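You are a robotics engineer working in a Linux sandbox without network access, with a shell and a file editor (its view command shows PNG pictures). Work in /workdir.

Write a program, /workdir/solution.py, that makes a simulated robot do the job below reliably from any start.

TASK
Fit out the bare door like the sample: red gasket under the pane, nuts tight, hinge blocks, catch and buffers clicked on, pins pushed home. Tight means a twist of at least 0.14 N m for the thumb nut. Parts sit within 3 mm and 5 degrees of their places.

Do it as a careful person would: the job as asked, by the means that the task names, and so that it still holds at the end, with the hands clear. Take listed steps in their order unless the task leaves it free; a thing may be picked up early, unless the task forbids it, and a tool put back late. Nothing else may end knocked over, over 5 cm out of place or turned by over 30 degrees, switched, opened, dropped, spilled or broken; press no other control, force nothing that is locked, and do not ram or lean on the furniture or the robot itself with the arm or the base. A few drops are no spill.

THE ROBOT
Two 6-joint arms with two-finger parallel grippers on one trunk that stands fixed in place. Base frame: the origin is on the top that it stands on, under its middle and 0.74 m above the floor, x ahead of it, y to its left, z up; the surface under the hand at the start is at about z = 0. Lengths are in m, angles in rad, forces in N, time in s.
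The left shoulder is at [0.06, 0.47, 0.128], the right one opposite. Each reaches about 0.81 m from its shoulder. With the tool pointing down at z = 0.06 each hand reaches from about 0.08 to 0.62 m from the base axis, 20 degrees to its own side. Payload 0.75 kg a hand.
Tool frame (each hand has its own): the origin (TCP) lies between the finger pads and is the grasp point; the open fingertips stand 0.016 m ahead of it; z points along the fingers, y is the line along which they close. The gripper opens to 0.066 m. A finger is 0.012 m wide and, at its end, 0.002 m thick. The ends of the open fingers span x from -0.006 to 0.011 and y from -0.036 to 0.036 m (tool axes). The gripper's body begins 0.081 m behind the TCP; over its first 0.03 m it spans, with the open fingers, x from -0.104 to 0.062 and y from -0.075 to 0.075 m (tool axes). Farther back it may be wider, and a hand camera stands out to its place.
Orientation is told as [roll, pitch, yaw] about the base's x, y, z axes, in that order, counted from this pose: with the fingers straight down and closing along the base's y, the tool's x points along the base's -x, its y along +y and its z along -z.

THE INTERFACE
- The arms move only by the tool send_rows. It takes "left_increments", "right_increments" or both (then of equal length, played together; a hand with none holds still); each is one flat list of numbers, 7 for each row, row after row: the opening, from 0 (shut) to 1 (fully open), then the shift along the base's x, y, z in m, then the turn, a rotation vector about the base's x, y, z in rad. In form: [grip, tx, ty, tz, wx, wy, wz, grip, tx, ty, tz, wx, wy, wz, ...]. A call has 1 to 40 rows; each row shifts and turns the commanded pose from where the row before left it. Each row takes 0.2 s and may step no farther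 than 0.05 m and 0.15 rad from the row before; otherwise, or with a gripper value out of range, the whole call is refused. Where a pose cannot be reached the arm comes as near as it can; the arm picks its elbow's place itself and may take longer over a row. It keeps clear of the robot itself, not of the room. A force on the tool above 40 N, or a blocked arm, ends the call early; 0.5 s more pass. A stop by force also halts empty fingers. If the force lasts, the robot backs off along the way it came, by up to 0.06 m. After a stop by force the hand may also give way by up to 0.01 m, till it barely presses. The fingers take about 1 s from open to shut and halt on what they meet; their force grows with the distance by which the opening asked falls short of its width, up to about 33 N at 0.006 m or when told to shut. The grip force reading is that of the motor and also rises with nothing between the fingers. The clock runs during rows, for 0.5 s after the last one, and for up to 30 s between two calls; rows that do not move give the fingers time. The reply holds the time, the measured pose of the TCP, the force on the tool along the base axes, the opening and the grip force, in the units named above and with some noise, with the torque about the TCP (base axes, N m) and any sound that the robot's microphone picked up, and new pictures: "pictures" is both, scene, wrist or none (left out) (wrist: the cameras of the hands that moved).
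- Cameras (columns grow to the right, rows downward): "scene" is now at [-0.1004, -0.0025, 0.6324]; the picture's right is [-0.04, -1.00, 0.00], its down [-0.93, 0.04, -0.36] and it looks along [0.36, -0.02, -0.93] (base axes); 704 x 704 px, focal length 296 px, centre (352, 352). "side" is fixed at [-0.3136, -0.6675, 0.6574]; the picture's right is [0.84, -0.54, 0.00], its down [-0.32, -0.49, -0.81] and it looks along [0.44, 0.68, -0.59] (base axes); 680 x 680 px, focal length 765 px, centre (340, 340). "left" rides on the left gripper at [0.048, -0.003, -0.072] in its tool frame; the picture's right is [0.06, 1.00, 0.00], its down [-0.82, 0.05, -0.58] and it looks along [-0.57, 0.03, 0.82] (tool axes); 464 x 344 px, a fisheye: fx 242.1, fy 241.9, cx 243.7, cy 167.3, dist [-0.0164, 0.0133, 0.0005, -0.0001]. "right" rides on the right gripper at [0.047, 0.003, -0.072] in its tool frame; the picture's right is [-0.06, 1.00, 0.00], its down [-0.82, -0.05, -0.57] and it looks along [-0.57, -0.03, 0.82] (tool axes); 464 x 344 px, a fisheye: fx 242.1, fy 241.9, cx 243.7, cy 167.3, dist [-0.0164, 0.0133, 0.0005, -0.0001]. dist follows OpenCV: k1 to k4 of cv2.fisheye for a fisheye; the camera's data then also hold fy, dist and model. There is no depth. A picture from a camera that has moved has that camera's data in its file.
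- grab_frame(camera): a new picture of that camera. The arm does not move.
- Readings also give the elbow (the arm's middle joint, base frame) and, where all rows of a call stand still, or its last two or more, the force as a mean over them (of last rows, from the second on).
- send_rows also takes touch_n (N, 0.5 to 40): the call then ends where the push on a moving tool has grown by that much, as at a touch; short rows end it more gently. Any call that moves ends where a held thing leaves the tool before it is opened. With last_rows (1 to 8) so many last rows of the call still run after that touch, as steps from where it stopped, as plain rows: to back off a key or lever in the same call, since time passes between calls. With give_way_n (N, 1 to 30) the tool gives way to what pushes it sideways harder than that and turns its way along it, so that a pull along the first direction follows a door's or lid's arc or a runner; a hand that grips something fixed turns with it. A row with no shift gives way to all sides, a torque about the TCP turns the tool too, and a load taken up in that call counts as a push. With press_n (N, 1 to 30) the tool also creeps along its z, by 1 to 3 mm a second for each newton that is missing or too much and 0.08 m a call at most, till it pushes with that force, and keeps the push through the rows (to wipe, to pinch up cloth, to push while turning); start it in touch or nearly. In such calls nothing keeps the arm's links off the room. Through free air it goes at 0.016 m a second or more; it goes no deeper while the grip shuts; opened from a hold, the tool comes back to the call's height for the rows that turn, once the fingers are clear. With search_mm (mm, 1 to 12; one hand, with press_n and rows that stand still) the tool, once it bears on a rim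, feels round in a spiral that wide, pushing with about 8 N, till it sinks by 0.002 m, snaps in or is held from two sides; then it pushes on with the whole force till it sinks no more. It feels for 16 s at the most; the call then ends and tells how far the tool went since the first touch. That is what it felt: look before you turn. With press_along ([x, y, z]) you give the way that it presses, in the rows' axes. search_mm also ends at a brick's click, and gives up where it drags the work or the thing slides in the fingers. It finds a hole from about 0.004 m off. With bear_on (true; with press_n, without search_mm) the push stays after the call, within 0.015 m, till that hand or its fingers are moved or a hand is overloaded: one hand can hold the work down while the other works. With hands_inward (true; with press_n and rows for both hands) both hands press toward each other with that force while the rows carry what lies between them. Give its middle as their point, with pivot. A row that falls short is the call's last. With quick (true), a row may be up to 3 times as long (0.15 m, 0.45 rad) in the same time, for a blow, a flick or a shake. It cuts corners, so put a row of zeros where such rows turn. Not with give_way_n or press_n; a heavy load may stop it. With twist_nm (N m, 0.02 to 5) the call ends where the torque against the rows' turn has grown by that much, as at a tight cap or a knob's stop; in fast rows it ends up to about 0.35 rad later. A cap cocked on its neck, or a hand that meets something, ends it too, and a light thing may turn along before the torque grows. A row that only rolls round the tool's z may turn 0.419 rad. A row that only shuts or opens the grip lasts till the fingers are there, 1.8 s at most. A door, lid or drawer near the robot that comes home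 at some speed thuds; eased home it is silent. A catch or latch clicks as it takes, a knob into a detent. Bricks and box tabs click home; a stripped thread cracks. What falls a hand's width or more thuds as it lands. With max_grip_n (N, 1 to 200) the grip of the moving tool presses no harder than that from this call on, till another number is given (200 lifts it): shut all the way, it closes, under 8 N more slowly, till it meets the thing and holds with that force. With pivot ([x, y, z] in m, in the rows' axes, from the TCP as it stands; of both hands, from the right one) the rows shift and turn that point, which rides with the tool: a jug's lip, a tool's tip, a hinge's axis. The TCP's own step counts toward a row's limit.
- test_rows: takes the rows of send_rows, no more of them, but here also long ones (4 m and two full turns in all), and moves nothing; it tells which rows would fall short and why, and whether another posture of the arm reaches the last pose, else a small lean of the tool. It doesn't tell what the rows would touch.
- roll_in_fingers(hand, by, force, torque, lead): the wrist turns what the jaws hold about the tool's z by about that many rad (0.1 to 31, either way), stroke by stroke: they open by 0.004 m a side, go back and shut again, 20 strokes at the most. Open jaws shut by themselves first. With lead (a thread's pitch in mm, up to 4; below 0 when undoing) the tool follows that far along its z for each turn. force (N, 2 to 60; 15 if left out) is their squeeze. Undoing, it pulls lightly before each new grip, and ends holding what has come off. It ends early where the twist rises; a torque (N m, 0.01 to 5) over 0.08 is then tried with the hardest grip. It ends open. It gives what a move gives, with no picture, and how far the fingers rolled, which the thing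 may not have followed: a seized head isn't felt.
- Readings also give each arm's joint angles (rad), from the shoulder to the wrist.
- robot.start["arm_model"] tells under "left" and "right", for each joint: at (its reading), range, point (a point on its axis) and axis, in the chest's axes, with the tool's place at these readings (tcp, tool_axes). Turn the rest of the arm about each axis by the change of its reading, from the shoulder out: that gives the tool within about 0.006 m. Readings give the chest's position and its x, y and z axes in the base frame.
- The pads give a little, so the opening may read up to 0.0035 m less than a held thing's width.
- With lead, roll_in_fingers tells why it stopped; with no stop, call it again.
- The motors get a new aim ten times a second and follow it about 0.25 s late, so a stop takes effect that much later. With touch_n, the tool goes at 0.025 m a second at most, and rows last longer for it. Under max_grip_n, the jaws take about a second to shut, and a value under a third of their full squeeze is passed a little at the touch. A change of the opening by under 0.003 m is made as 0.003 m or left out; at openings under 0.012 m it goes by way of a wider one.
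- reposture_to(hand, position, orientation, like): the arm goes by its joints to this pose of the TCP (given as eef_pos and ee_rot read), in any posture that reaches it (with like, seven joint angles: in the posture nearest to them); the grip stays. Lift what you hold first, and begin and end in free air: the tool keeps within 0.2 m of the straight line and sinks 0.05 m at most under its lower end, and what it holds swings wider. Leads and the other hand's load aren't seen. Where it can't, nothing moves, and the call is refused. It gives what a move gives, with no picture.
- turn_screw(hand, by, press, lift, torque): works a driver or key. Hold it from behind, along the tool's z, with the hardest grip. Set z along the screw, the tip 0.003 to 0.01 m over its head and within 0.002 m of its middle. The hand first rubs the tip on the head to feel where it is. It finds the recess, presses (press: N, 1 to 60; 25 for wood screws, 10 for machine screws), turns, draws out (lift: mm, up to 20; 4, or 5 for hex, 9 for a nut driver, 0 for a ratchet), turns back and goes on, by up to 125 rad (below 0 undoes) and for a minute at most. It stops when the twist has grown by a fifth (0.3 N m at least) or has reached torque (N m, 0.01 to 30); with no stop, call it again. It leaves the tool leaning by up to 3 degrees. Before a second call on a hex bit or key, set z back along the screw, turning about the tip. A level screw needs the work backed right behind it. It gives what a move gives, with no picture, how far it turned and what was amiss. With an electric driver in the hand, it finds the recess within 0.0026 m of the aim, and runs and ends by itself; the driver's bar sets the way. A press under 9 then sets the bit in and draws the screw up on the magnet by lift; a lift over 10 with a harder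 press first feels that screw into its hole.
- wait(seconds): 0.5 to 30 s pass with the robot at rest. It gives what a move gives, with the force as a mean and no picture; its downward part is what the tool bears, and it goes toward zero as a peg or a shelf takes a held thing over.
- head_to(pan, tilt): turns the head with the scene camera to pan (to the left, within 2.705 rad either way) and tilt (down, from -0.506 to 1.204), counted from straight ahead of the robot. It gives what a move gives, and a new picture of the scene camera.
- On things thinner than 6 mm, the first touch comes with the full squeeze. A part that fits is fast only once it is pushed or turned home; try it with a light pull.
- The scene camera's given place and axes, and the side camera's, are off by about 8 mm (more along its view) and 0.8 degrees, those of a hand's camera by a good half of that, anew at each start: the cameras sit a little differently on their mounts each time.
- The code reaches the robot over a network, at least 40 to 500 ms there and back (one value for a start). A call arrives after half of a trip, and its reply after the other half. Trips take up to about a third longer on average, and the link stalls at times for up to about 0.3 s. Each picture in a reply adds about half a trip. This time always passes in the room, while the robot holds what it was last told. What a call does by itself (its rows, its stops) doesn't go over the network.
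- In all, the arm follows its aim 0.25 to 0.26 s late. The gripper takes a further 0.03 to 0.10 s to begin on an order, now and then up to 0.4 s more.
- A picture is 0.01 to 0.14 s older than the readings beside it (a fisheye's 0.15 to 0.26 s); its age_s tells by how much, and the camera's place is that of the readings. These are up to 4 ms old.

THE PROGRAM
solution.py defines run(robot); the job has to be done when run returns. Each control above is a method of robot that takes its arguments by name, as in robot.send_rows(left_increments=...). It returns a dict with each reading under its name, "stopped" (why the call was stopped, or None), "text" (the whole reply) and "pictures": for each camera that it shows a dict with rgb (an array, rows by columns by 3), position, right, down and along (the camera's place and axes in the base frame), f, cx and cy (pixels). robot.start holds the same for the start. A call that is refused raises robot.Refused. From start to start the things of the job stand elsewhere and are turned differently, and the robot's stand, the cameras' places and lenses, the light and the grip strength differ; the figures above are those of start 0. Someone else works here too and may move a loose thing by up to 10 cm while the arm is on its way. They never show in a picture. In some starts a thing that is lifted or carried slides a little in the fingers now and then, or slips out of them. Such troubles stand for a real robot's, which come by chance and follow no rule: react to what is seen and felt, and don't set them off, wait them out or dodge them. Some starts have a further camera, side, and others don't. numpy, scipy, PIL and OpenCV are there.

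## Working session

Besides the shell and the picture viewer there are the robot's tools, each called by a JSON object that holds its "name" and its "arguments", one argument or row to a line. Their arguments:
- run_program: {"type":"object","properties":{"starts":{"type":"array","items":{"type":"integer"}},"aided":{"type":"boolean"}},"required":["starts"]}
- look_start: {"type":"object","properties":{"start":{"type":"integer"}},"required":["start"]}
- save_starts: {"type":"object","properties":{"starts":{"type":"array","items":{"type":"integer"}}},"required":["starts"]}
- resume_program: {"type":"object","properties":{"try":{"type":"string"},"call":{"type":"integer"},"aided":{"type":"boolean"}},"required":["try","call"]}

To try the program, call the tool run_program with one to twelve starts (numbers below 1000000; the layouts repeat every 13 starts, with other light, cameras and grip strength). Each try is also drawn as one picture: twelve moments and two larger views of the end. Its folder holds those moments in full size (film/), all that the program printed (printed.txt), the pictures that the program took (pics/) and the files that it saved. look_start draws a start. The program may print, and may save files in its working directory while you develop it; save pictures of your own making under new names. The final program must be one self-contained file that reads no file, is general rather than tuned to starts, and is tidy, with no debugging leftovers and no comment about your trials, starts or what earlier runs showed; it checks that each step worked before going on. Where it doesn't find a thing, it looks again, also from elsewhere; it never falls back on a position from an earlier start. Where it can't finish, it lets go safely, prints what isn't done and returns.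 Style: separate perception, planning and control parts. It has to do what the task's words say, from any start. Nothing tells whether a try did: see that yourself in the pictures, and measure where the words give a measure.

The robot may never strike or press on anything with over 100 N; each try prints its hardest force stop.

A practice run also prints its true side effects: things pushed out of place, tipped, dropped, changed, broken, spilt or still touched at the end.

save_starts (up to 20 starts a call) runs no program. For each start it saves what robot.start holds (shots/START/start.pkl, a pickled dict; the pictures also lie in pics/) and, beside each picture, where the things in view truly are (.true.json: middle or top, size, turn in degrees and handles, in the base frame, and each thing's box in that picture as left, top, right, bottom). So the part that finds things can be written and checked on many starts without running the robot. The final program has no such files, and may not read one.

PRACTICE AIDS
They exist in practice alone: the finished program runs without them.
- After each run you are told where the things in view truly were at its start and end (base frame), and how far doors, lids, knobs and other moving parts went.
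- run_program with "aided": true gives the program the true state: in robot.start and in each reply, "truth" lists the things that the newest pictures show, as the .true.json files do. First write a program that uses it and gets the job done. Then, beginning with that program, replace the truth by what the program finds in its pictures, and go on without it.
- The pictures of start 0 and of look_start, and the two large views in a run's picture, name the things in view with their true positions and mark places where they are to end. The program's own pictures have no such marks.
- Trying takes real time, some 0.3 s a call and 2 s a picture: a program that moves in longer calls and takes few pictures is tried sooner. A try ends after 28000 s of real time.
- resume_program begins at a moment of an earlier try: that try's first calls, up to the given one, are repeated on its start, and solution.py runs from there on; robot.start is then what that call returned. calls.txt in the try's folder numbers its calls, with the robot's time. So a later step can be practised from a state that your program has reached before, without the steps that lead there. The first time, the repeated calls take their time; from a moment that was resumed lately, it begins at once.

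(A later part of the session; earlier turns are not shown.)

{"name": "run_program", "arguments": {
  "starts": [0,1,2,3,4,5],
  "aided": true
}}

```text
start 0: the program ran to its end; ended at 309 s after 190 calls; force stops 0; side effects: none; picture: runs/010_start0/film.png
truly, at the start (base frame, m): bare housing door middle [0.207, -0.029, 0.016], turned -96.0 degrees; window gasket middle [0.308, 0.232, 0.018], turned -62.0 degrees; laser window pane middle [0.382, 0.272, 0.019], turned -62.0 degrees; glazing bar middle [0.019, 0.29, 0.004], turned -99.0 degrees; glazing bar middle [0.138, 0.234, 0.004], turned -97.0 degrees; hinge pin middle [0.297, -0.264, 0.02], turned 106.0 degrees; hinge pin middle [0.339, -0.267, 0.02], turned 94.0 degrees; thumb nut middle [-0.011, -0.111, 0.007], turned -58.0 degrees; thumb nut middle [0.054, -0.254, 0.007], turned -83.0 degrees; thumb nut middle [0.057, -0.203, 0.007], turned -127.0 degrees; thumb nut middle [-0.004, -0.26, 0.007], turned -123.0 degrees; hinge block middle [0.061, -0.106, 0.016], turned -89.0 degrees; hinge block middle [0.161, -0.287, 0.016], turned -116.0 degrees; magnetic catch middle [0.141, -0.368, 0.009], turned -59.0 degrees; rubber buffer middle [0.126, -0.227, 0.009], turned -89.0 degrees; rubber buffer middle [0.102, -0.271, 0.009], turned -64.0 degrees
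truly, at the end (base frame, m): bare housing door middle [0.207, -0.029, 0.016], turned -96.0 degrees; window gasket middle [0.207, -0.029, 0.004], turned -96.0 degrees; laser window pane middle [0.382, 0.272, 0.019], turned -62.0 degrees; glazing bar middle [0.019, 0.29, 0.004], turned -99.0 degrees; glazing bar middle [0.138, 0.234, 0.004], turned -97.0 degrees; hinge pin middle [0.297, -0.264, 0.02], turned 106.0 degrees; hinge pin middle [0.339, -0.267, 0.02], turned 94.0 degrees; thumb nut middle [-0.011, -0.111, 0.007], turned -58.0 degrees; thumb nut middle [0.054, -0.254, 0.007], turned -83.0 degrees; thumb nut middle [0.057, -0.203, 0.007], turned -127.0 degrees; thumb nut middle [-0.004, -0.26, 0.007], turned -123.0 degrees; hinge block middle [0.061, -0.106, 0.016], turned -89.0 degrees; hinge block middle [0.161, -0.287, 0.016], turned -116.0 degrees; magnetic catch middle [0.141, -0.368, 0.009], turned -59.0 degrees; rubber buffer middle [0.126, -0.227, 0.009], turned -89.0 degrees; rubber buffer middle [0.102, -0.271, 0.009], turned -64.0 degrees
gasket at (0, 0) mm on the door: the gasket at (0, 0) mm on the door does not go in
gasket at (0, 0) mm on the door: the gasket sticks on its way down
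gasket at (0, 0) mm on the door: the gasket sticks on its way down

start 1: the program ran to its end; ended at 501 s after 272 calls; force stops 0; side effects: none; picture: runs/010_start1/film.png
truly, at the start (base frame, m): bare housing door middle [0.194, 0.075, 0.016], turned -111.0 degrees; window gasket middle [0.233, 0.345, 0.018], turned -91.0 degrees; laser window pane middle [0.317, 0.343, 0.019], turned -91.0 degrees; glazing bar middle [0.01, 0.279, 0.004], turned -107.0 degrees; glazing bar middle [0.124, 0.332, 0.004], turned -63.0 degrees; hinge pin middle [0.248, -0.2, 0.02], turned 70.0 degrees; hinge pin middle [0.28, -0.226, 0.02], turned 58.0 degrees; thumb nut middle [0.047, -0.167, 0.007], turned -96.0 degrees; thumb nut middle [0.049, -0.08, 0.007], turned -113.0 degrees; thumb nut middle [0.041, -0.209, 0.007], turned -115.0 degrees; thumb nut middle [0.028, -0.311, 0.007], turned -110.0 degrees; hinge block middle [0.236, -0.096, 0.016], turned -83.0 degrees; hinge block middle [0.153, -0.207, 0.016], turned -87.0 degrees; magnetic catch middle [0.149, -0.34, 0.009], turned -97.0 degrees; rubber buffer middle [0.105, -0.095, 0.009], turned -55.0 degrees; rubber buffer middle [0.091, -0.222, 0.009], turned -83.0 degrees
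truly, at the end (base frame, m): bare housing door middle [0.185, 0.067, 0.016], turned -112.0 degrees; window gasket middle [0.185, 0.066, 0.004], turned -112.0 degrees; laser window pane middle [0.185, 0.067, 0.009], turned -112.0 degrees; glazing bar middle [0.213, 0.056, 0.016], turned -112.0 degrees; glazing bar middle [0.156, 0.078, 0.016], turned -112.0 degrees; hinge pin middle [0.248, -0.2, 0.02], turned 70.0 degrees; hinge pin middle [0.28, -0.226, 0.02], turned 58.0 degrees; thumb nut middle [0.047, -0.167, 0.007], turned -96.0 degrees; thumb nut middle [0.049, -0.08, 0.007], turned -113.0 degrees; thumb nut middle [0.143, 0.045, 0.031], turned -120.0 degrees; thumb nut middle [0.2, 0.022, 0.027], turned -138.0 degrees; hinge block middle [0.236, -0.096, 0.016], turned -83.0 degrees; hinge block middle [0.153, -0.207, 0.016], turned -87.0 degrees; magnetic catch middle [0.149, -0.34, 0.009], turned -97.0 degrees; rubber buffer middle [0.105, -0.095, 0.009], turned -55.0 degrees; rubber buffer middle [0.091, -0.222, 0.009], turned -83.0 degrees

start 2: the program ran to its end; ended at 353 s after 220 calls; force stops 0; side effects: none; picture: runs/010_start2/film.png
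truly, at the start (base frame, m): bare housing door middle [0.177, 0.019, 0.016], turned -70.0 degrees; window gasket middle [0.174, 0.273, 0.018], turned -97.0 degrees; laser window pane middle [0.257, 0.262, 0.019], turned -97.0 degrees; glazing bar middle [0.005, 0.163, 0.004], turned -100.0 degrees; glazing bar middle [0.092, 0.256, 0.004], turned -95.0 degrees; hinge pin middle [0.291, -0.256, 0.02], turned 118.0 degrees; hinge pin middle [0.332, -0.25, 0.02], turned 106.0 degrees; thumb nut middle [0.03, -0.164, 0.007], turned -88.0 degrees; thumb nut middle [0.004, -0.247, 0.007], turned -105.0 degrees; thumb nut middle [0.06, -0.219, 0.007], turned -75.0 degrees; thumb nut middle [-0.013, -0.293, 0.007], turned -64.0 degrees; hinge block middle [0.202, -0.168, 0.016], turned -113.0 degrees; hinge block middle [0.216, -0.302, 0.016], turned -86.0 degrees; magnetic catch middle [0.169, -0.273, 0.009], turned -75.0 degrees; rubber buffer middle [0.018, -0.079, 0.009], turned -99.0 degrees; rubber buffer middle [0.122, -0.178, 0.009], turned -109.0 degrees
truly, at the end (base frame, m): bare housing door middle [0.175, 0.019, 0.016], turned -71.0 degrees; window gasket middle [0.175, 0.018, 0.004], turned -72.0 degrees; laser window pane middle [0.175, 0.019, 0.009], turned -71.0 degrees; glazing bar middle [0.204, 0.029, 0.016], turned -71.0 degrees; glazing bar middle [0.146, 0.009, 0.016], turned -71.0 degrees; hinge pin middle [0.291, -0.256, 0.02], turned 118.0 degrees; hinge pin middle [0.332, -0.25, 0.02], turned 106.0 degrees; thumb nut middle [0.03, -0.164, 0.007], turned -88.0 degrees; thumb nut middle [0.157, -0.025, 0.031], turned 46.0 degrees; thumb nut middle [0.216, -0.005, 0.031], turned -81.0 degrees; thumb nut middle [-0.013, -0.293, 0.007],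 turned -64.0 degrees; hinge block middle [0.202, -0.168, 0.016], turned -113.0 degrees; hinge block middle [0.216, -0.302, 0.016], turned -86.0 degrees; magnetic catch middle [0.169, -0.273, 0.009], turned -75.0 degrees; rubber buffer middle [0.018, -0.079, 0.009], turned -99.0 degrees; rubber buffer middle [0.122, -0.178, 0.009], turned -109.0 degrees
glazing bar at (0, -31) mm on the door: the left hand was stopped: stopped in row 8 (left hand): the held thing left the tool; the commanded pose is now the measured one

start 3: the program ran to its end; ended at 269 s after 177 calls; force stops 0; side effects: none; picture: runs/010_start3/film.png
truly, at the start (base frame, m): bare housing door middle [0.185, 0.094, 0.016], turned -100.0 degrees; window gasket middle [0.264, 0.327, 0.018], turned -85.0 degrees; laser window pane middle [0.347, 0.334, 0.019], turned -85.0 degrees; glazing bar middle [0.012, 0.209, 0.004], turned -78.0 degrees; glazing bar middle [0.094, 0.311, 0.004], turned -113.0 degrees; hinge pin middle [0.355, -0.178, 0.02], turned 89.0 degrees; hinge pin middle [0.394, -0.192, 0.02], turned 77.0 degrees; thumb nut middle [-0.01, -0.096, 0.007], turned -108.0 degrees; thumb nut middle [0.047, -0.098, 0.007], turned -75.0 degrees; thumb nut middle [0.028, -0.145, 0.007], turned -57.0 degrees; thumb nut middle [0.059, -0.224, 0.007], turned -106.0 degrees; hinge block middle [0.261, -0.12, 0.016], turned -86.0 degrees; hinge block middle [0.102, -0.114, 0.016], turned -78.0 degrees; magnetic catch middle [0.153, -0.221, 0.009], turned -93.0 degrees; rubber buffer middle [0.139, -0.09, 0.009], turned -57.0 degrees; rubber buffer middle [0.082, -0.181, 0.009], turned -92.0 degrees
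truly, at the end (base frame, m): bare housing door middle [0.186, 0.089, 0.016], turned -101.0 degrees; window gasket middle [0.186, 0.089, 0.004], turned -101.0 degrees; laser window pane middle [0.347, 0.334, 0.019], turned -85.0 degrees; glazing bar middle [0.012, 0.209, 0.004], turned -78.0 degrees; glazing bar middle [0.094, 0.311, 0.004], turned -113.0 degrees; hinge pin middle [0.355, -0.178, 0.02], turned 89.0 degrees; hinge pin middle [0.394, -0.192, 0.02], turned 77.0 degrees; thumb nut middle [-0.01, -0.096, 0.007], turned -108.0 degrees; thumb nut middle [0.047, -0.098, 0.007], turned -75.0 degrees; thumb nut middle [0.028, -0.145, 0.007], turned -57.0 degrees; thumb nut middle [0.059, -0.224, 0.007], turned -106.0 degrees; hinge block middle [0.261, -0.12, 0.016], turned -86.0 degrees; hinge block middle [0.102, -0.114, 0.016], turned -78.0 degrees; magnetic catch middle [0.153, -0.221, 0.009], turned -93.0 degrees; rubber buffer middle [0.139, -0.09, 0.009], turned -57.0 degrees; rubber buffer middle [0.082, -0.181, 0.009], turned -92.0 degrees
gasket at (0, 0) mm on the door: the gasket at (0, 0) mm on the door does not go in
gasket at (0, 0) mm on the door: the left hand was stopped: stopped in row 3 (left hand): the held thing left the tool; the commanded pose is now the measured one
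gasket at (0, 0) mm on the door: the gasket at (0, 0) mm on the door does not go in

start 4: the program ran to its end; ended at 387 s after 213 calls; force stops 0; side effects: none; picture: runs/010_start4/film.png
truly, at the start (base frame, m): bare housing door middle [0.151, 0.055, 0.016], turned -98.0 degrees; window gasket middle [0.231, 0.344, 0.018], turned -115.0 degrees; laser window pane middle [0.307, 0.308, 0.019], turned -115.0 degrees; glazing bar middle [0.014, 0.3, 0.004], turned -120.0 degrees; glazing bar middle [0.092, 0.283, 0.004], turned -99.0 degrees; hinge pin middle [0.335, -0.18, 0.02], turned 64.0 degrees; hinge pin middle [0.364, -0.209, 0.02], turned 52.0 degrees; thumb nut middle [0.007, -0.105, 0.007], turned -89.0 degrees; thumb nut middle [0.053, -0.116, 0.007], turned -79.0 degrees; thumb nut middle [-0.002, -0.158, 0.007], turned -116.0 degrees; thumb nut middle [-0.007, -0.321, 0.007], turned -84.0 degrees; hinge block middle [0.293, -0.094, 0.016], turned -91.0 degrees; hinge block middle [0.191, -0.191, 0.016], turned -103.0 degrees; magnetic catch middle [0.149, -0.247, 0.009], turned -112.0 degrees; rubber buffer middle [0.033, -0.067, 0.009], turned -82.0 degrees; rubber buffer middle [0.076, -0.221, 0.009], turned -125.0 degrees
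truly, at the end (base frame, m): bare housing door middle [0.15, 0.055, 0.016], turned -98.0 degrees; window gasket middle [0.15, 0.055, 0.004], turned -98.0 degrees; laser window pane middle [0.15, 0.056, 0.009], turned -98.0 degrees; glazing bar middle [0.014, 0.3, 0.004], turned -120.0 degrees; glazing bar middle [0.092, 0.283, 0.004], turned -99.0 degrees; hinge pin middle [0.335, -0.18, 0.02], turned 64.0 degrees; hinge pin middle [0.364, -0.209, 0.02], turned 52.0 degrees; thumb nut middle [0.007, -0.105, 0.007], turned -89.0 degrees; thumb nut middle [0.053, -0.116, 0.007], turned -79.0 degrees; thumb nut middle [-0.002, -0.158, 0.007], turned -116.0 degrees; thumb nut middle [-0.007, -0.321, 0.007], turned -84.0 degrees; hinge block middle [0.189, -0.049, 0.018], turned -97.0 degrees; hinge block middle [0.215, 0.146, 0.018], turned 82.0 degrees; magnetic catch middle [0.149, -0.247, 0.009], turned -112.0 degrees; rubber buffer middle [0.033, -0.067, 0.009], turned -82.0 degrees; rubber buffer middle [0.076, -0.221, 0.009], turned -125.0 degrees
gasket at (0, 0) mm on the door: the gasket sticks on its way down
hinge block at (-98, 52) mm on the door: the hinge block sticks on its way down
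hinge pin at (-80, 52) mm on the door: the hinge pin is not where it was seen
hinge pin at (-80, 52) mm on the door: the hinge pin is not where it was seen
hinge pin at (-80, 52) mm on the door: the hinge pin is not where it was seen

start 5: the program ran to its end; ended at 442 s after 234 calls; force stops 0; side effects: none; picture: runs/010_start5/film.png
truly, at the start (base frame, m): bare housing door middle [0.158, -0.026, 0.016], turned -102.0 degrees; window gasket middle [0.163, 0.233, 0.018], turned -89.0 degrees; laser window pane middle [0.247, 0.234, 0.019], turned -89.0 degrees; glazing bar middle [-0.01, 0.268, 0.004], turned -103.0 degrees; glazing bar middle [0.066, 0.194, 0.004], turned -116.0 degrees; hinge pin middle [0.239, -0.252, 0.02], turned 99.0 degrees; hinge pin middle [0.279, -0.259, 0.02], turned 87.0 degrees; thumb nut middle [0.027, -0.113, 0.007], turned -99.0 degrees; thumb nut middle [0.01, -0.215, 0.007], turned -74.0 degrees; thumb nut middle [0.046, -0.283, 0.007], turned -98.0 degrees; thumb nut middle [0.044, -0.34, 0.007], turned -54.0 degrees; hinge block middle [0.137, -0.194, 0.016], turned -62.0 degrees; hinge block middle [0.185, -0.303, 0.016], turned -100.0 degrees; magnetic catch middle [0.149, -0.367, 0.009], turned -80.0 degrees; rubber buffer middle [0.052, -0.194, 0.009], turned -73.0 degrees; rubber buffer middle [0.039, -0.149, 0.009], turned -84.0 degrees
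truly, at the end (base frame, m): bare housing door middle [0.149, -0.025, 0.016], turned -99.0 degrees; window gasket middle [0.148, -0.025, 0.004], turned -99.0 degrees; laser window pane middle [0.148, -0.025, 0.009], turned -99.0 degrees; glazing bar middle [-0.01, 0.268, 0.004], turned -103.0 degrees; glazing bar middle [0.066, 0.194, 0.004], turned -116.0 degrees; hinge pin middle [0.185, -0.13, 0.026], turned -10.0 degrees; hinge pin middle [0.216, 0.065, 0.026], turned 171.0 degrees; thumb nut middle [0.027, -0.113, 0.007], turned -99.0 degrees; thumb nut middle [0.01, -0.215, 0.007], turned -74.0 degrees; thumb nut middle [0.046, -0.283, 0.007], turned -98.0 degrees; thumb nut middle [0.044, -0.34, 0.007], turned -54.0 degrees; hinge block middle [0.185, -0.13, 0.018], turned -99.0 degrees; hinge block middle [0.215, 0.064, 0.018], turned -99.0 degrees; magnetic catch middle [0.149, -0.367, 0.009], turned -80.0 degrees; rubber buffer middle [0.052, -0.194, 0.009], turned -73.0 degrees; rubber buffer middle [0.039, -0.149, 0.009], turned -84.0 degrees
```

```bash
cd /workdir; grep -h OVERHANG runs/010_start*/notes.txt | tr '\n' ' '; echo; sed -n '/TAKE left gasket/,$p' runs/010_start0/notes.txt | cut -c1-200 | head -60
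```

```text
[21 42s] OVERHANG right -1.1 [40 84s] OVERHANG left -1.2 [20 48s] OVERHANG right 2.6 [40 92s] OVERHANG left 3.8 [20 40s] OVERHANG right 0.9 [40 82s] OVERHANG left 2.4 [20 45s] OVERHANG right -1.4 [40 86s] OVERHANG left -0.0 [21 46s] OVERHANG right 1.2 [41 88s] OVERHANG left 2.0 [21 41s] OVERHANG right -0.8 [40 82s] OVERHANG left 1.4 
[42 90s] TAKE left gasket [ 308.9  232.6   16.0]
[44 96s]   locate gasket wood sur 1 share 1.00 64/64 61/61 30/30 [ 0.2 -1.0  0.0  0.0  0.0  1.4]
[45 96s]   grasp turn 0 lean 0.0 crowd 0.01 1
[46 98s]   locate gasket wood sur 0 share 1.00 64/64 61/61 30/30 [-0.5  0.7  0.0  0.0  0.0  0.8]
[49 102s]   gripped w 34.5 miss [ 0.4 -1.0  1.0 -5.2  0.1  5.7] F [ 0.2  0.5  3.2]
[50 104s]   held | ['sur', '1', 'share', '1.00'] [-0.6 -0.0  0.7 -0.0  6.1  7.3] | ['sur', '1', 'share', '1.00'] [-2.0 -0.2  1.7 -0.3  0.3  6.7] w 34.5
[51 104s] PLACE left gasket at (0, 0) mm on the door
[53 110s]   door ok sur 0 share 1.00 6/6 43/43 44/44 [ 0.3 -0.2 -0.5  0.1 -1.2  0.1]
[53 110s]   held | ['sur', '1', 'share', '1.00'] [ 0.1  0.1  0.2  0.5 -0.3  0.8] | ['sur', '0', 'share', '1.00'] [-1.0 -0.0  1.2  0.9 -5.4  0.3] w 34.5
[54 111s]   door ok sur 2 share 0.99 56/57 36/36 41/41 [ 0.5  0.1  0.1 -1.9  0.2 -2.1]
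[54 111s]   held | ['sur', '0', 'share', '0.99'] [-0.1 -0.0 -0.1 -0.1  0.1  0.1] | ['sur', '0', 'share', '1.00'] [-1.6 -0.1  1.0 -0.1 -6.5 -0.6] w 34.5
[56 114s]   door ok sur 1 share 1.00 63/63 33/33 49/49 [ 0.3 -0.1  0.2  0.5  0.2 -0.8]
[56 114s]   held | ['sur', '13', 'share', '0.23'] [ 0.0  0.7 -0.2 -0.0  0.0  0.1] | ['sur', '30', 'share', '0.64'] [  2.0  -0.8 -16.3  -0.8  -2.8   8.8] w 44.4
[59 118s]     dip 7.0: 0.68 [ 0.7  0.0  1.9] F [ 1.0 -0.5  6.4]
[60 119s]     dip 7.0: 0.01 [ 0.7  0.0  1.8] F [-0.5  8.5 10.6]
[60 119s]   enter [ 0.0  0.0] at [ 0.1 -0.7  6.3] tilt [ 0.5  0.3 -1.4] F [-0.5  8.5 10.6]
[62 122s]     dip 7.0: 0.46 [-0.4  0.0  2.1] F [-1.7  3.0  5.4]
[63 123s]     dip 7.0: 0.02 [-0.3  0.0  2.0] F [-2.2  5.5 14.3]
[63 123s]   enter [ 0.0  0.0] at [ 0.0  0.3  6.5] tilt [ 1.4  0.2 -0.5] F [-2.2  5.5 14.3]
[65 126s]     dip 7.0: 0.55 [ 0.1 -0.8  2.6] F [-0.2 -0.3  2.1]
[66 127s]     dip 7.0: 0.07 [ 0.1 -0.5  2.1] F [-2.1  6.8  9.4]
[66 127s]   enter [ 1.1  0.0] at [ 0.6 -0.1  6.6] tilt [ 1.0  5.2 -6.6] F [-2.1  6.8  9.4]
[68 129s]     dip 7.0: 0.43 [ 0.6 -0.2  2.3] F [-0.1  1.1  3.6]
[69 131s]     dip 7.0: 0.01 [ 0.7 -0.7  2.2] F [-0.4  5.0 10.7]
[69 131s]   enter [-1.0  0.5] at [-1.6 -0.3  6.7] tilt [ 11.4   4.8   7.0] F [-0.4  5.0 10.7]
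[71 133s]     dip 7.0: 0.52 [ 0.7 -1.2  2.0] F [ 0.1  1.3  4.3]
[72 134s]     dip 7.0: 0.01 [ 0.7 -1.3  1.9] F [-0.8  7.0  8.5]
[72 134s]   enter [ 0.7 -0.8] at [-0.5 -1.7  6.4] tilt [ 6.9  8.6  2.1] F [-0.8  7.0  8.5]
[73 136s]   door ok sur 2 share 1.00 64/64 32/32 41/41 [ 1.0  0.0 -0.0  0.1  1.7 -3.8]
[73 136s]   held | ['sur', '2', 'share', '0.27'] [-0.0  0.0 -0.1 -0.2  4.0  4.6] | ['sur', '9', 'share', '0.61'] [ 1.3 -0.5 -5.2 -0.6 -2.7  9.2] w 44.4
[75 138s]     dip 7.0: 0.57 [ 0.1  0.5  2.9] F [ 1.2 -1.5  2.2]
[76 140s]     dip 7.0: 0.13 [ 0.1  0.7  2.0] F [-1.6  4.3 11.2]
[76 140s]   enter [-0.3  1.1] at [ 0.4  1.1  6.5] tilt [ 3.4 -1.8  0.3] F [-1.6  4.3 11.2]
[78 142s]     dip 7.0: 0.47 [ 0.1 -2.4  2.7] F [-0.1  0.4  2.4]
[79 143s]     dip 7.0: 0.05 [ 0.5 -2.0  2.4] F [-1.5  4.4  7.8]
[79 143s]   enter [-0.2 -1.1] at [-2.1 -1.8  6.9] tilt [13.0 14.7 -5.7] F [-1.5  4.4  7.8]
[81 146s]     dip 7.0: 0.65 [ 0.7  0.3  2.3] F [-0.2  3.6  3.9]
[82 147s]     dip 7.0: -0.00 [ 0.7  0.2  2.3] F [  0.0   4.8  11.7]
[82 147s]   enter [ 0.6  0.9] at [ 0.9  0.2  6.8] tilt [-0.3  5.9  1.4] F [  0.0   4.8  11.7]
[84 150s]     dip 7.0: 0.58 [-0.2  0.2  2.2] F [-1.6  4.6  3.1]
[85 151s]     dip 7.0: 0.01 [-0.1  0.2  2.1] F [-2.0 12.7 13.0]
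[85 151s]   enter [ 2.0  0.0] at [ 2.2  0.1  6.6] tilt [-3.9  8.5  2.4] F [-2.0 12.7 13.0]
[87 154s]     dip 7.0: 0.39 [ 1.3 -2.1  2.5] F [ 0.0  0.6  2.8]
[88 155s]     dip 7.0: 0.04 [ 1.1 -2.0  2.3] F [ 0.4  4.2  7.5]
[88 155s]   enter [-1.8  0.8] at [-3.7 -0.5  6.8] tilt [23.1  6.2 -2.5] F [ 0.4  4.2  7.5]
[89 156s]   door ok sur 1 share 1.00 63/63 32/32 41/41 [ 0.9 -0.1 -0.1  0.8  1.0 -1.4]
[89 156s]   held | ['sur', '7', 'share', '0.28'] [ 0.0 -0.5  0.1 -0.4  4.1  4.0] | ['sur', '43', 'share', '0.55'] [ 2.7 -1.5 -6.1 -1.8  1.5  6.1] w 44.4
[92 160s]     dip 7.0: 0.67 [-0.2  0.2  2.1] F [ 1.0 -1.1  7.9]
[93 161s]     dip 7.0: 0.00 [-0.1  0.1  2.1] F [-1.5  7.9 11.6]
[93 161s]   enter [ 1.3 -1.5] at [ 1.4 -1.4  6.6] tilt [ 1.7  3.4 -0.8] F [-1.5  7.9 11.6]
[95 164s]     dip 7.0: 0.35 [ 0.6 -0.8  2.4] F [ 1.0  1.4  4.7]
[96 165s]     dip 7.0: 0.01 [ 0.7 -1.0  2.3] F [-1.2  5.9 10.8]
[96 165s]   enter [-0.5  1.9] at [-1.4  1.1  6.8] tilt [ 15.0 -15.9  -1.3] F [-1.2  5.9 10.8]
[98 167s]     dip 7.0: 0.11 [ 0.3 -2.9  2.3] F [-0.2 -0.2  5.5]
[99 168s]     dip 7.0: 0.02 [ 0.2 -2.9  2.2] F [-0.2 -1.3 10.9]
[99 168s]   enter [-0.4 -2.0] at [-3.2 -2.5  6.7] tilt [22.1 10.1 -1.4] F [-0.2 -1.3 10.9]
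[101 171s]     dip 7.0: 0.65 [-0.3 -0.2  5.0] F [-0.6  0.6  2.2]
[102 173s]     dip 7.0: 0.42 [ 1.1 -0.2  2.1] F [-0.1  0.1  8.7]
[103 174s]     dip 7.0: -0.01 [ 1.2 -0.4  2.1] F [-3.2  9.9 13.1]
[103 174s]   enter [ 1.2  1.6] at [ 0.9  0.4  6.6] tilt [ 4.9 -4.3  0.8] F [-3.2  9.9 13.1]
```

```bash
cd /workdir; sed -n '/TAKE right hinge pin/,$p' runs/010_start5/notes.txt | cut -c1-200 | head -120
```

```text
[123 221s] TAKE right hinge pin [ 257.0 -254.1   14.0]
[125 226s]   locate hinge pin wood sur 0 share 0.97 16/18 6/6 2/2 17/17 1/1 10/11 1/3 52/52 1/1 11/11 3/3 53/53 [ 0.1  0.2 -0.0  0.0  0.0 51.6]
[126 226s]   grasp turn 0 lean 0.0 crowd 0.02 1
[127 230s]   locate hinge pin wood sur 5 share 0.89 13/19 0/3 0/1 0/3 14/19 4/4 6/6 4/4 49/49 1/2 12/12 2/2 49/49 [ 0.0  0.7 -0.0  0.0  0.0  0.6]
[130 234s]   gripped w 4.6 miss [ 0.1 -0.7  0.4 -3.3 -1.1 -0.8] F [ 1.1  1.3  1.5]
[131 236s]   held | ['sur', '1', 'share', '1.00'] [-0.7  0.1 -0.5  0.0 -8.3 -1.0] | ['sur', '0', 'share', '1.00'] [ -0.5   0.1  -0.5   0.0 -28.8  -2.4] w 4.6
[131 236s] PLACE right hinge pin at (-14, 0) mm on the door
[133 241s]   door ok sur 1 share 1.00 14/14 56/56 52/52 [-0.2 -0.3 -0.1 -0.4  1.8 -0.7]
[133 241s]   held | ['sur', '1', 'share', '0.93'] [-0.0  0.1  0.0 -0.3 -0.7 -2.6] | ['sur', '1', 'share', '0.91'] [  1.0   0.0   0.5   0.1 -64.6  -5.3] w 4.6
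[134 243s]   door ok sur 1 share 0.99 15/16 50/50 45/45 [ 0.2  0.1 -0.3  0.0  1.1 -0.3]
[134 243s]   held | ['sur', '0', 'share', '1.00'] [ 0.0  0.0 -0.0 -0.1 -0.8  0.3] | ['sur', '1', 'share', '1.00'] [  1.4  -0.1   1.2   0.4 -76.3  -3.5] w 4.6
[135 244s]   lower [ 0.7 -0.2 17.8] F [ 0.6  1.3  1.2]
[136 246s]   lower [-0.6 -0.3 11.7] F [ 0.4  0.8  0.8]
[137 247s]   lower [ 0.3  0.8  5.6] F [ 1.6  0.4  0.7]
[138 248s]   lower [ 1.0 -0.4 -2.3] F [-0.8 -2.1  1.3]
[140 251s]   door ok sur 0 share 0.99 28/29 55/55 53/53 [-0.0 -0.4  0.1 -0.3 -1.2  0.5]
[141 256s] TAKE left hinge pin [161.9 -12.8  12.0]
[143 262s]   locate hinge pin green sur 1 share 1.00 18/18 3/3 2/2 3/3 18/18 3/3 8/8 3/3 50/50 15/15 1/1 50/50 [ 0.1 -0.0  0.0 -0.0  0.0  2.5]
[144 262s]   grasp turn 0 lean 0.0 crowd 0.04 1
[145 264s]   locate hinge pin green sur 2 share 0.94 19/19 3/3 3/3 8/19 3/3 7/7 4/4 49/49 1/1 14/14 1/1 49/49 [-0.1  0.1  0.0  0.0 -0.0 -2.7]
[149 269s]   gripped w 4.8 miss [-0.6  1.2 -2.1  6.9 -0.9 -1.1] F [ 0.4  0.7  7.5]
[150 271s]   held | ['sur', '1', 'share', '0.90'] [ 0.5  0.0 -0.0 -0.0 -8.7 -7.9] | ['sur', '2', 'share', '0.91'] [   2.5   -0.0   -1.9    0.0 -163.3   -4.7] w 4.8
[151 271s] PLACE left hinge pin at (-80, 52) mm on the door
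[153 278s]   door ok sur 0 share 0.90 6/17 59/61 52/52 [-0.3  0.4 -0.1 -0.1  0.7 -0.1]
[153 278s]   held | ['NONE']  | ['NONE']  w 4.8
[154 280s]   door ok sur 0 share 0.88 6/18 59/60 23/22 [-0.1 -0.1 -0.0 -0.6 -0.7  0.3]
[154 280s]   held | ['NONE']  | ['NONE']  w 4.8
[156 287s]   door ok sur 2 share 0.71 20/20 3/23 39/40 75/111 [-1.4 -0.4  1.4  0.1  1.0  1.7]
[158 291s]     dip 3.6: 0.81 [-0.0  0.9  8.3] F [ 0.9 -1.4  4.1]
[159 293s]     dip 3.6: 0.06 [ 0.0  1.2  8.1] F [-1.3 -2.6  9.6]
[159 293s]   helper miss [ 0.0 -1.2 -2.4 -5.5  9.9  2.2] F [-1.3 -2.6  9.6]
[160 295s]   helper miss [ -2.9  -9.4  -2.3 -53.7  23.0   2.1] F [ -5.9 -16.3  26.3]
[161 296s]   door ok sur 3 share 0.85 6/19 55/56 21/21 [-0.1  0.2 -0.1 -0.2  0.2 -0.3]
[161 296s]   held | ['NONE']  | ['NONE']  w 4.8
[164 300s]   pin before [ 0.0  0.0] [ 0.4  0.7 -0.0  4.8 -3.3 -3.3] F [-0.7  2.0  1.2]
[165 302s]   pin touch [-0.8 -2.1  0.8 -8.7  0.8 -3.3] F [-0.8 -1.6 -1.4]
[166 304s]   pin press 6 [-1.6 -8.8  3.9 -9.6  5.3 -3.4] F [  3.7 -13.6   0.7] helper [ -5.0 -14.7  24.3]
[167 306s]   pin press 12 [ -1.1 -13.5   3.2  -0.1   6.4   3.5] F [  2.8 -16.5  -1.1] helper [ -6.8 -15.0  24.9]
[168 308s]   pin press 18 [  0.5 -25.7   2.7  15.3   2.1   5.3] F [  1.0 -20.8  -2.8] helper [ -6.5 -12.5  25.8]
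[169 311s]   pin relaxed [  0.7 -26.1   2.4  -0.4  -3.4   3.3] F [-1.0 -8.6 -1.2]
[170 312s]   door ok sur 11 share 0.33 13/24 18/62 20/45 0/24 [ 2.3 -0.2  0.9 -0.6 -0.7 -4.1]
[170 312s]   held | ['NONE']  | ['NONE']  w 4.8
[172 316s]   door ok sur 10 share 0.94 15/29 69/69 108/109 39/40 [  4.6   6.2  -0.6   1.1   0.8 -36.6]
[175 320s]   behind [-0.1 -0.3  0.6 -4.3  6.9 -6.2] F [ 0.3  1.4  2.3]
[177 323s]   home press 12 [ 2.9 -2.1  3.2  4.1 11.8 -1.0] F [  3.0 -11.9   2.2] helper [-4.0 -7.8 25.4]
[178 326s]   home press 18 [ 7.7 -6.4  1.4 38.8  5.8 17.5] F [  2.6 -23.2  -2.5] helper [-6.9 -9.1 26.0]
[179 329s]   home press 24 [ 11.9 -10.9   0.1  51.2   1.1  24.2] F [  1.6 -29.5  -5.8] helper [-5.4 -3.8 27.9]
[180 331s]   relaxed [ 11.7 -12.3  -1.8  17.7  -7.1  18.5] F [-4.2 -2.5  1.7]
[185 339s]   door ok sur 26 share 0.95 47/58 21/21 119/119 46/47 [  7.3   9.0   0.1  -1.5   0.4 -60.3]
[185 339s]   SEATED NONE 
[186 345s] TAKE right hinge pin [ 257.0 -254.1   14.0]
[188 351s]   locate hinge pin wood sur 0 share 0.95 12/12 1/3 14/17 5/8 17/17 52/52 1/1 8/8 6/6 53/53 [ -1.0   0.0  -0.0   0.0   0.0 -34.6]
[189 351s]   grasp turn 0 lean 0.0 crowd 0.00 1
[191 362s]   locate hinge pin wood sur 6 share 0.87 15/19 0/3 0/1 0/3 13/19 4/4 6/6 4/4 49/49 0/2 12/12 0/2 48/49 [ 1.1 -0.9 -0.0  0.0  0.0 -2.3]
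[194 366s]   gripped w 9.1 miss [-0.7  1.5  0.3  2.1  3.0 -5.8] F [-0.4  0.8  2.3]
[195 368s]   held | ['sur', '6', 'share', '1.00'] [ -2.1   0.0  -0.4   0.1 -27.8  -0.1] | ['sur', '1', 'share', '1.00'] [  -0.3   -0.0    1.3    0.0 -120.4   -6.5] w 4.7
[196 368s] PLACE right hinge pin at (80, 52) mm on the door
[198 374s]   door ok sur 1 share 0.92 3/12 73/75 57/57 [ 0.6  0.1 -0.4  0.0 -0.2 -1.7]
[198 374s]   held | ['NONE']  | ['NONE']  w 4.8
[199 376s]   door ok sur 0 share 0.89 4/15 68/68 18/18 [ 0.2  0.1 -0.2 -0.3 -0.4 -0.7]
[199 376s]   held | ['NONE']  | ['NONE']  w 4.8
[201 382s]   door ok sur 7 share 0.68 21/33 16/36 74/95 [-1.8  1.8 -3.6 -0.6  9.1  6.9]
[203 385s]     dip 5.0: 0.85 [ 0.5  0.3  6.3] F [ 1.0 -0.2  3.1]
[204 386s]     dip 5.0: 0.40 [ 0.1 -0.9  4.3] F [-0.4  3.3  6.8]
[205 388s]     dip 5.0: 0.04 [ 0.0 -1.3  4.1] F [-1.5  8.2 14.5]
[205 388s]   helper miss [-0.0  1.3 -0.6  2.0  6.1  0.7] F [-1.5  8.2 14.5]
[206 390s]   helper miss [-1.4  6.4 -0.6 29.6 15.8  4.1] F [-4.2 12.6 26.7]
[207 392s]   door ok sur 2 share 0.82 2/15 64/68 14/15 [-0.0  0.1 -0.1 -0.2  0.1  0.7]
[207 392s]   held | ['NONE']  | ['NONE']  w 4.8
[210 395s]   pin before [ 0.0  0.0] [ -0.0  -1.1   0.3 -10.3   2.5   0.8] F [ 1.4  4.4 -1.6]
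[211 397s]   pin touch [ 0.3  0.1  0.2 -0.4  0.8  4.6] F [-0.6  3.7 -3.3]
[212 399s]   pin press 6 [  1.2  12.0   2.5  15.5   0.7   4.6] F [  2.9  10.4   0.1] helper [-4.5 11.1 27.5]
[213 401s]   pin press 12 [ 2.2 19.7  2.0 -0.4  5.2  4.1] F [ 5.1 17.4 -3.9] helper [-4.3  9.7 26.1]
[214 404s]   pin press 18 [ 4.7 23.4  2.0 -8.6  4.0  5.2] F [ 5.3 22.5 -7.1] helper [-3.0  5.6 26.2]
[215 406s]   pin relaxed [ 4.7 23.7  1.4 12.8 -4.8  4.6] F [ 0.8  4.8 -1.9]
[216 407s]   door REJECTED sur 73 share 0.90 58/58 3/16 70/73 14/15 [ 0.0  0.0  0.0  0.0  0.0  0.0]
[216 407s]   held | ['NONE']  | ['NONE']  w 4.8
[218 410s]   door ok sur 4 share 0.91 69/69 8/21 103/112 52/52 [-4.2  2.1  0.1 -0.1  0.9 18.7]
[221 414s]   behind [-1.3  1.1  0.1  2.5  2.0  2.7] F [-0.5  0.6  2.1]
[223 417s]   home press 12 [  0.6   2.7   4.0 -15.1   8.3   6.6] F [ 4.0 18.9 -5.1] helper [-3.4  5.8 26.2]
[224 420s]   home press 18 [  1.8   3.7   2.7 -30.1   9.8   4.9] F [ 5.2 24.7 -7.6] helper [-2.9  0.9 25.1]
[225 423s]   home press 24 [  3.4   6.8  -1.6 -48.7  15.6   4.4] F [ 5.2 29.0 -5.2] helper [-3.0  0.8 27.4]
[226 425s]   relaxed [  3.4   7.1  -0.7 -12.6   3.0   2.4] F [ 0.6  6.7  0.5]
[231 432s]   door ok sur 6 share 0.95 7/9 35/45 120/120 57/57 [-5.2  2.3 -0.1 -0.6  0.1 20.4]
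[231 432s]   SEATED NONE 
```

```bash
cd /workdir; sed -n '/PLACE right thumb nut/,$p' runs/010_start1/notes.txt | grep -v "held |\|locate" | cut -c1-190 | head -150
```

```text
[141 255s] PLACE right thumb nut at (36, 31) mm on the door
[143 262s]   door ok sur 3 share 1.00 32/32 49/49 57/57 [ 0.5  1.7 -0.0  1.0  1.7 -0.8]
[144 264s]   door ok sur 1 share 0.99 35/35 43/44 44/44 [-0.0  0.2 -0.0 -0.0  1.2  0.6]
[146 264s]   stroke -2.85 2.85
[148 269s]   axis error [-2.6  0.6 -0.2] sway [   -1.4     0.8    -1.0    -5.0     2.1 -2582.6]
[149 270s]   door ok sur 0 share 1.00 29/29 38/38 50/50 [ 0.1  0.4 -0.2 -0.4  0.2 -0.6]
[151 273s]     dip 7.0: 0.70 [ 0.9  0.1  0.8] F [ 0.5 -1.9  1.8]
[152 274s]     dip 7.0: 0.31 [ 0.3  0.5 -1.4] F [ 0.7 -3.3  8.1]
[152 274s]   enter [ 0.0  0.0] at [-0.6 -0.1  7.1] tilt [-1.8  4.9 -4.8] F [ 0.7 -3.3  8.1]
[153 276s]     dip 7.0: -0.00 [ 0.3  0.5  5.2] F [-1.0 -9.1  8.0]
[154 277s]     dip 7.0: -0.00 [ 0.3  0.5  5.2] F [ -2.0 -11.3  14.5]
[154 277s]    rests [-0.6  0.2 13.3] lean [ 0.3 -4.6] roll -2.83 F [ -2.0 -11.3  14.5] Tz -0.010 w 18.3
[155 284s]    turned [-0.2 -0.0 11.6] lean [-3.0 -6.1] roll 2.85 F [-1.5 -7.4 12.1] Tz -0.050 w 18.3
[158 289s]   door ok sur 1 share 0.99 41/41 31/32 40/40 [-0.5  0.3 -0.4 -2.4 -0.1  3.6]
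[158 289s]     centre [ 1.9 -2.6 -2.0 -1.2 -5.9  0.0]
[159 291s]     centre [-0.4  1.4 -1.6 17.5  4.6 -2.6]
[161 293s]    regripped [-0.6  0.3  7.4] lean [ -1.2 -10.1] roll -2.84 F [ 0.7 -1.8  4.1] Tz -0.030 w 18.7
[162 301s]    turned [-0.4 -0.0  6.5] lean [ 0.6 -9.0] roll 2.85 F [ 0.5 -1.2  2.1] Tz -0.060 w 18.7
[165 307s]   door ok sur 0 share 0.98 38/40 30/30 34/34 [-0.1  0.4 -0.2 -0.2  0.2 -0.8]
[165 307s]     centre [ 0.0  0.5  2.4 14.6  0.2 -0.1]
[166 309s]     centre [ 0.0 -0.5 -0.9  6.0  3.5 -0.8]
[167 310s]    regripped [-0.3  0.1  8.6] lean [ 0.8 -6.2] roll -2.84 F [ 0.5 -0.1 -1.2] Tz 0.050 w 18.7
[168 318s]    turned [ 0.7 -1.0  8.2] lean [  1.8 -10.4] roll 2.84 F [ 0.8  0.9  0.7] Tz -0.060 w 18.7
[171 324s]   door ok sur 2 share 1.00 39/39 32/32 39/39 [-1.0  1.5 -0.3 -0.9  0.8  9.6]
[171 324s]     centre [-0.7 -1.0 -3.4  4.1  3.4 -0.0]
[172 325s]     centre [-0.4 -0.7 -0.9  7.4  1.3 -1.9]
[174 327s]    regripped [ 1.2 -0.1  5.2] lean [ -4.1 -19.4] roll -2.84 F [-0.7 -4.9  0.1] Tz 0.010 w 18.6
[175 336s]    turned [ 2.3  0.2  4.8] lean [ -6.3 -24.8] roll 2.84 F [-1.8 -6.4  1.0] Tz -0.080 w 18.4
[178 342s]   door ok sur 3 share 1.00 39/39 30/30 33/33 [ 0.7  1.0 -0.5 -0.3 -3.6  4.8]
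[178 342s]     centre [-0.1  1.5  3.7 21.3 -8.6 -0.1]
[179 344s]     centre [-0.6  0.2  0.5 11.7 -4.8 -0.7]
[181 346s]    regripped [ 0.4  1.0  7.6] lean [ -6.3 -13.8] roll -2.85 F [ 0.1  0.1 -0.7] Tz 0.040 w 18.3
[182 355s]    turned [ 1.2 -2.8  7.6] lean [-10.7  -9.1] roll 2.84 F [-0.6  0.5 -0.8] Tz -0.100 w 18.3
[185 361s]   door ok sur 7 share 1.00 40/40 31/31 40/40 [-2.3  2.2 -0.4  0.2  1.4 18.1]
[185 361s]     centre [-0.3 -1.8 -3.6  4.3 -7.9  0.0]
[186 362s]     centre [-1.1 -0.7  0.3 13.0 -5.1 -4.8]
[188 364s]    regripped [ 0.5 -0.0  7.5] lean [-15.3 -17.5] roll -2.84 F [ 1.2  0.8 -1.3] Tz -0.060 w 18.6
[189 371s]    turned [ 0.7 -0.1  7.4] lean [-14.8 -18.5] roll 2.85 F [ 1.0  1.2 -0.3] Tz -0.060 w 18.4
[192 377s]   door ok sur 1 share 0.99 39/39 30/31 37/37 [-0.3  0.8 -0.4  0.9 -0.8  0.4]
[192 377s]     centre [ -0.2   0.1  -0.1  16.5 -15.6   0.0]
[192 377s]     centre [ -0.2   0.1  -0.1  16.5 -15.6   0.0]
[193 378s]    regripped [ 0.7  0.4  7.8] lean [-14.7 -20.5] roll -2.84 F [-0.6 -3.5 -0.5] Tz 0.070 w 18.6
[194 386s]   > send_rows STOP:stopped in row 21 (right hand): the torque grew by the amount asked; the commanded pose is now the measured one stopped in row 21 (right hand): the torque grew 
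[194 386s]    turned [ 1.1 -0.3  7.6] lean [-15.9 -16.9] roll 1.15 F [-0.1  0.5  1.9] Tz 0.190 w 18.4
[195 388s]    tighten [ 1.1 -0.3  7.6] lean [-16.8 -16.8] roll 1.14 F [-0.2 -1.0  0.4] Tz -0.110 w 18.4
[196 389s]    tighten [ 1.1 -0.3  7.6] lean [-16.8 -16.0] roll 1.17 F [-0.5 -0.8 -0.2] Tz -0.210 w 18.4
[197 390s]    tighten [ 1.1 -0.3  7.6] lean [-18.3 -16.9] roll 1.18 F [ 0.6 -2.7  0.4] Tz -0.170 w 18.4
[198 391s]    tighten [ 1.1 -0.3  7.6] lean [-17.2 -15.9] roll 1.20 F [-0.7 -2.0 -0.9] Tz -0.200 w 18.4
[199 393s]    tighten [ 1.1 -0.3  7.6] lean [-17.8 -18.1] roll 1.22 F [-0.2 -1.7  0.0] Tz -0.240 w 18.4
[200 394s]    tighten [ 1.1 -0.3  7.6] lean [-16.5 -16.9] roll 1.24 F [-0.5 -2.6 -0.6] Tz -0.180 w 18.4
[201 395s]    tighten [ 1.2 -0.4  7.6] lean [-17.3 -18.3] roll 1.27 F [-0.5 -2.1 -0.2] Tz -0.180 w 18.4
[202 397s]    tighten [ 1.2 -0.4  7.6] lean [-17.8 -17.1] roll 1.28 F [-0.1 -2.8 -0.7] Tz -0.250 w 18.4
[203 398s]    tighten [ 1.2 -0.4  7.6] lean [-16.5 -18.3] roll 1.30 F [-0.5 -1.8 -0.1] Tz -0.240 w 18.4
[204 399s]    tighten [ 1.2 -0.4  7.6] lean [-17.2 -18.3] roll 1.32 F [-0.9 -1.7 -0.4] Tz -0.260 w 18.4
[205 400s]    tighten [ 1.1 -0.3  7.6] lean [-15.7 -17.4] roll 1.34 F [ 0.3 -3.2  0.7] Tz -0.270 w 18.4
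[206 402s]    tighten [ 1.1 -0.3  7.6] lean [-16.5 -18.7] roll 1.36 F [-0.6 -2.5 -0.3] Tz -0.230 w 18.4
[210 407s]   door ok sur 1 share 1.00 44/44 32/32 41/41 [-0.5  0.5 -0.2  0.9  1.8 11.6]
[210 407s]   SEATED sur 0 share 1.00 8/8 7/7 8/8 8/8 8/8 9/9 8/8 10/10 [ 0.5 -0.2  0.2  5.1  9.3  0.0]
[210 407s] TAKE right thumb nut [  41.5 -205.5    0.0]
[213 412s]   grasp turn 0 lean 0.0 crowd 0.00 1
[217 418s]   gripped w 18.4 miss [-0.7  0.3  0.4  3.7 -0.7  1.0] F [-1.6 -0.4  3.2]
[219 420s] PLACE right thumb nut at (36, -31) mm on the door
[221 426s]   door ok sur 1 share 0.99 59/59 37/37 92/93 [-0.1 -0.7  0.2 -1.8  0.2 -2.8]
[221 426s]   SLID
[222 428s]   door ok sur 2 share 0.99 51/52 37/37 82/83 [ 0.7  0.3 -0.1  0.4 -0.0  0.6]
[224 428s]   stroke -2.85 2.85
[226 432s]   axis error [ 4.3 -4.7 -0.4] sway [   -0.7    -2.0    17.4     7.8   -16.7 -2605.1]
[227 434s]   door ok sur 0 share 0.99 23/24 43/43 45/45 [-0.4 -0.2  0.0 -0.5  0.1 -0.3]
[230 438s]     dip 7.0: 0.64 [ 1.0  1.6  2.2] F [-1.1 -3.5  1.8]
[231 439s]     dip 7.0: 0.18 [ 1.1  1.5  1.0] F [-0.9 -2.3  6.8]
[231 439s]   enter [ 0.0  0.0] at [-1.9  0.1  9.5] tilt [ 5.0  2.7 -6.1] F [-0.9 -2.3  6.8]
[233 442s]     dip 7.0: 0.43 [ 0.7  1.0  2.2] F [ 0.6 -3.4  1.0]
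[234 443s]     dip 7.0: 0.15 [ 0.9  1.1  1.1] F [-0.8 -1.7  8.1]
[234 443s]   enter [ 0.0  0.0] at [-1.4  0.2  9.6] tilt [ 10.9 -11.9   1.0] F [-0.8 -1.7  8.1]
[236 446s]     dip 7.0: 0.16 [ 0.7  0.9  3.6] F [ 0.6 -1.0  2.0]
[237 447s]     dip 7.0: 0.40 [ 1.0  1.1  0.8] F [-0.3 -3.9  5.3]
[238 448s]     dip 7.0: 0.01 [ 1.1  1.2  0.7] F [-0.8 -3.7 13.1]
[238 448s]   enter [ 1.1  0.0] at [-0.5  0.2  9.2] tilt [ 15.6 -21.4  -0.7] F [-0.8 -3.7 13.1]
[240 451s]     dip 7.0: 1.03 [-0.5 -0.5  0.9] F [ 0.1 -4.6  0.6]
[241 452s]     dip 7.0: 0.06 [-0.4  0.2  0.5] F [-1.4 -6.1  9.6]
[241 452s]   enter [-1.0  0.5] at [-1.0  0.0  9.0] tilt [ 11.1 -15.3  -0.5] F [-1.4 -6.1  9.6]
[243 455s]     dip 7.0: -0.04 [ 1.0  0.3  0.6] F [ 0.9 -2.3  2.0]
[244 456s]     dip 7.0: 0.02 [ 1.0  0.4  0.5] F [ 0.4 -6.2 11.3]
[244 456s]   enter [ 0.7 -0.8] at [-0.2 -0.2  9.0] tilt [ 10.9 -29.0  -4.0] F [ 0.4 -6.2 11.3]
[245 458s]   door ok sur 5 share 1.00 20/20 45/45 54/54 [-2.5 -0.8 -0.2 -0.5  0.5 -8.3]
[248 462s]     dip 7.0: 0.10 [-0.4  1.7  6.1] F [-1.0 -1.4  6.8]
[249 463s]     dip 7.0: 0.85 [-0.8  1.5  0.1] F [-1.0  0.8  6.1]
[250 464s]     dip 7.0: 0.01 [-0.8  1.4  0.0] F [-3.0 -2.4 12.5]
[250 464s]   enter [-0.3  1.1] at [-1.0 -0.4  8.5] tilt [ 1.4  3.6  1.1] F [-3.0 -2.4 12.5]
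[251 465s]   enter [-0.2 -1.1] at [ 0.6  0.8  8.4] tilt [10.5  0.6 -6.2] F [ 0.2  6.6 -3.0]
[252 467s]     dip 7.0: -0.02 [ 0.4 -1.2  6.5] F [-1.0 -4.3 10.3]
[253 468s]     dip 7.0: 0.12 [ 0.4 -1.0  5.7] F [ -3.3 -10.2  16.6]
[253 468s]    rests [  2.2   0.6  10.4] lean [  92.0  136.6] roll -2.73 F [ -3.3 -10.2  16.6] Tz 0.060 w 18.4
[254 475s]   > send_rows STOP:stopped in row 18 (right hand): the torque grew by the amount asked; the commanded pose is now the measured one stopped in row 18 (right hand): the torque grew 
[254 475s]    turned [ 1.0  1.1  3.4] lean [ 100.1  137.1] roll 0.37 F [-0.1 -0.6 -2.9] Tz 0.030 w 18.7
[255 476s]    tighten [ 1.0  1.2  3.4] lean [  99.7  136.2] roll 0.38 F [ 0.1  4.2  0.0] Tz -0.180 w 18.7
[256 478s]    tighten [ 1.0  1.2  3.5] lean [ 101.2  137.3] roll 0.40 F [ 1.3  3.9 -1.1] Tz -0.270 w 18.7
[257 479s]    tighten [ 1.0  1.3  3.5] lean [ 103.5  136.5] roll 0.41 F [ 1.9  2.7 -1.7] Tz -0.300 w 18.7
[258 480s]    tighten [ 1.0  1.4  3.5] lean [ 103.5  135.1] roll 0.43 F [ 0.3  1.9 -2.1] Tz -0.380 w 18.7
[259 481s]    tighten [ 1.0  1.5  3.5] lean [ 103.2  134.4] roll 0.45 F [ 0.6  0.9 -2.4] Tz -0.420 w 18.9
[260 483s]    tighten [ 1.0  1.5  3.5] lean [ 103.5  135.5] roll 0.47 F [ 1.1  1.0 -3.0] Tz -0.420 w 19.1
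[261 484s]    tighten [ 1.0  1.7  3.6] lean [ 104.8  134.1] roll 0.49 F [ 0.9  1.4 -2.0] Tz -0.380 w 19.2
[262 485s]    tighten [ 1.0  2.0  3.4] lean [ 105.4  134.1] roll 0.51 F [ 0.2  1.0 -2.5] Tz -0.350 w 19.3
[263 487s]    tighten [ 1.1  2.2  3.4] lean [ 108.1  132.4] roll 0.54 F [ 0.3  4.6 -0.5] Tz -0.260 w 19.3
[264 488s]    tighten [ 1.3  2.7  3.3] lean [ 107.8  130.8] roll 0.56 F [ 0.5 -2.2 -1.1] Tz -0.200 w 19.1
[265 489s]    tighten [ 0.8  2.6  3.5] lean [ 108.5  132.1] roll 0.58 F [ 1.1  4.4  0.6] Tz -0.220 w 18.7
[266 490s]    tighten [ 0.8  2.8  3.7] lean [ 110.6  131.5] roll 0.60 F [ 0.5  1.4 -2.6] Tz -0.200 w 18.7
[270 496s]   door ok sur 11 share 1.00 14/14 44/44 73/73 55/55 [ -6.6  -1.0   0.3  -0.5   2.6 -28.5]
[270 496s]   SEATED sur 1 share 0.98 7/7 8/8 8/8 7/8 9/9 8/8 8/8 10/10 [-1.0 -0.0  0.7 -5.0 17.0  0.0]
```

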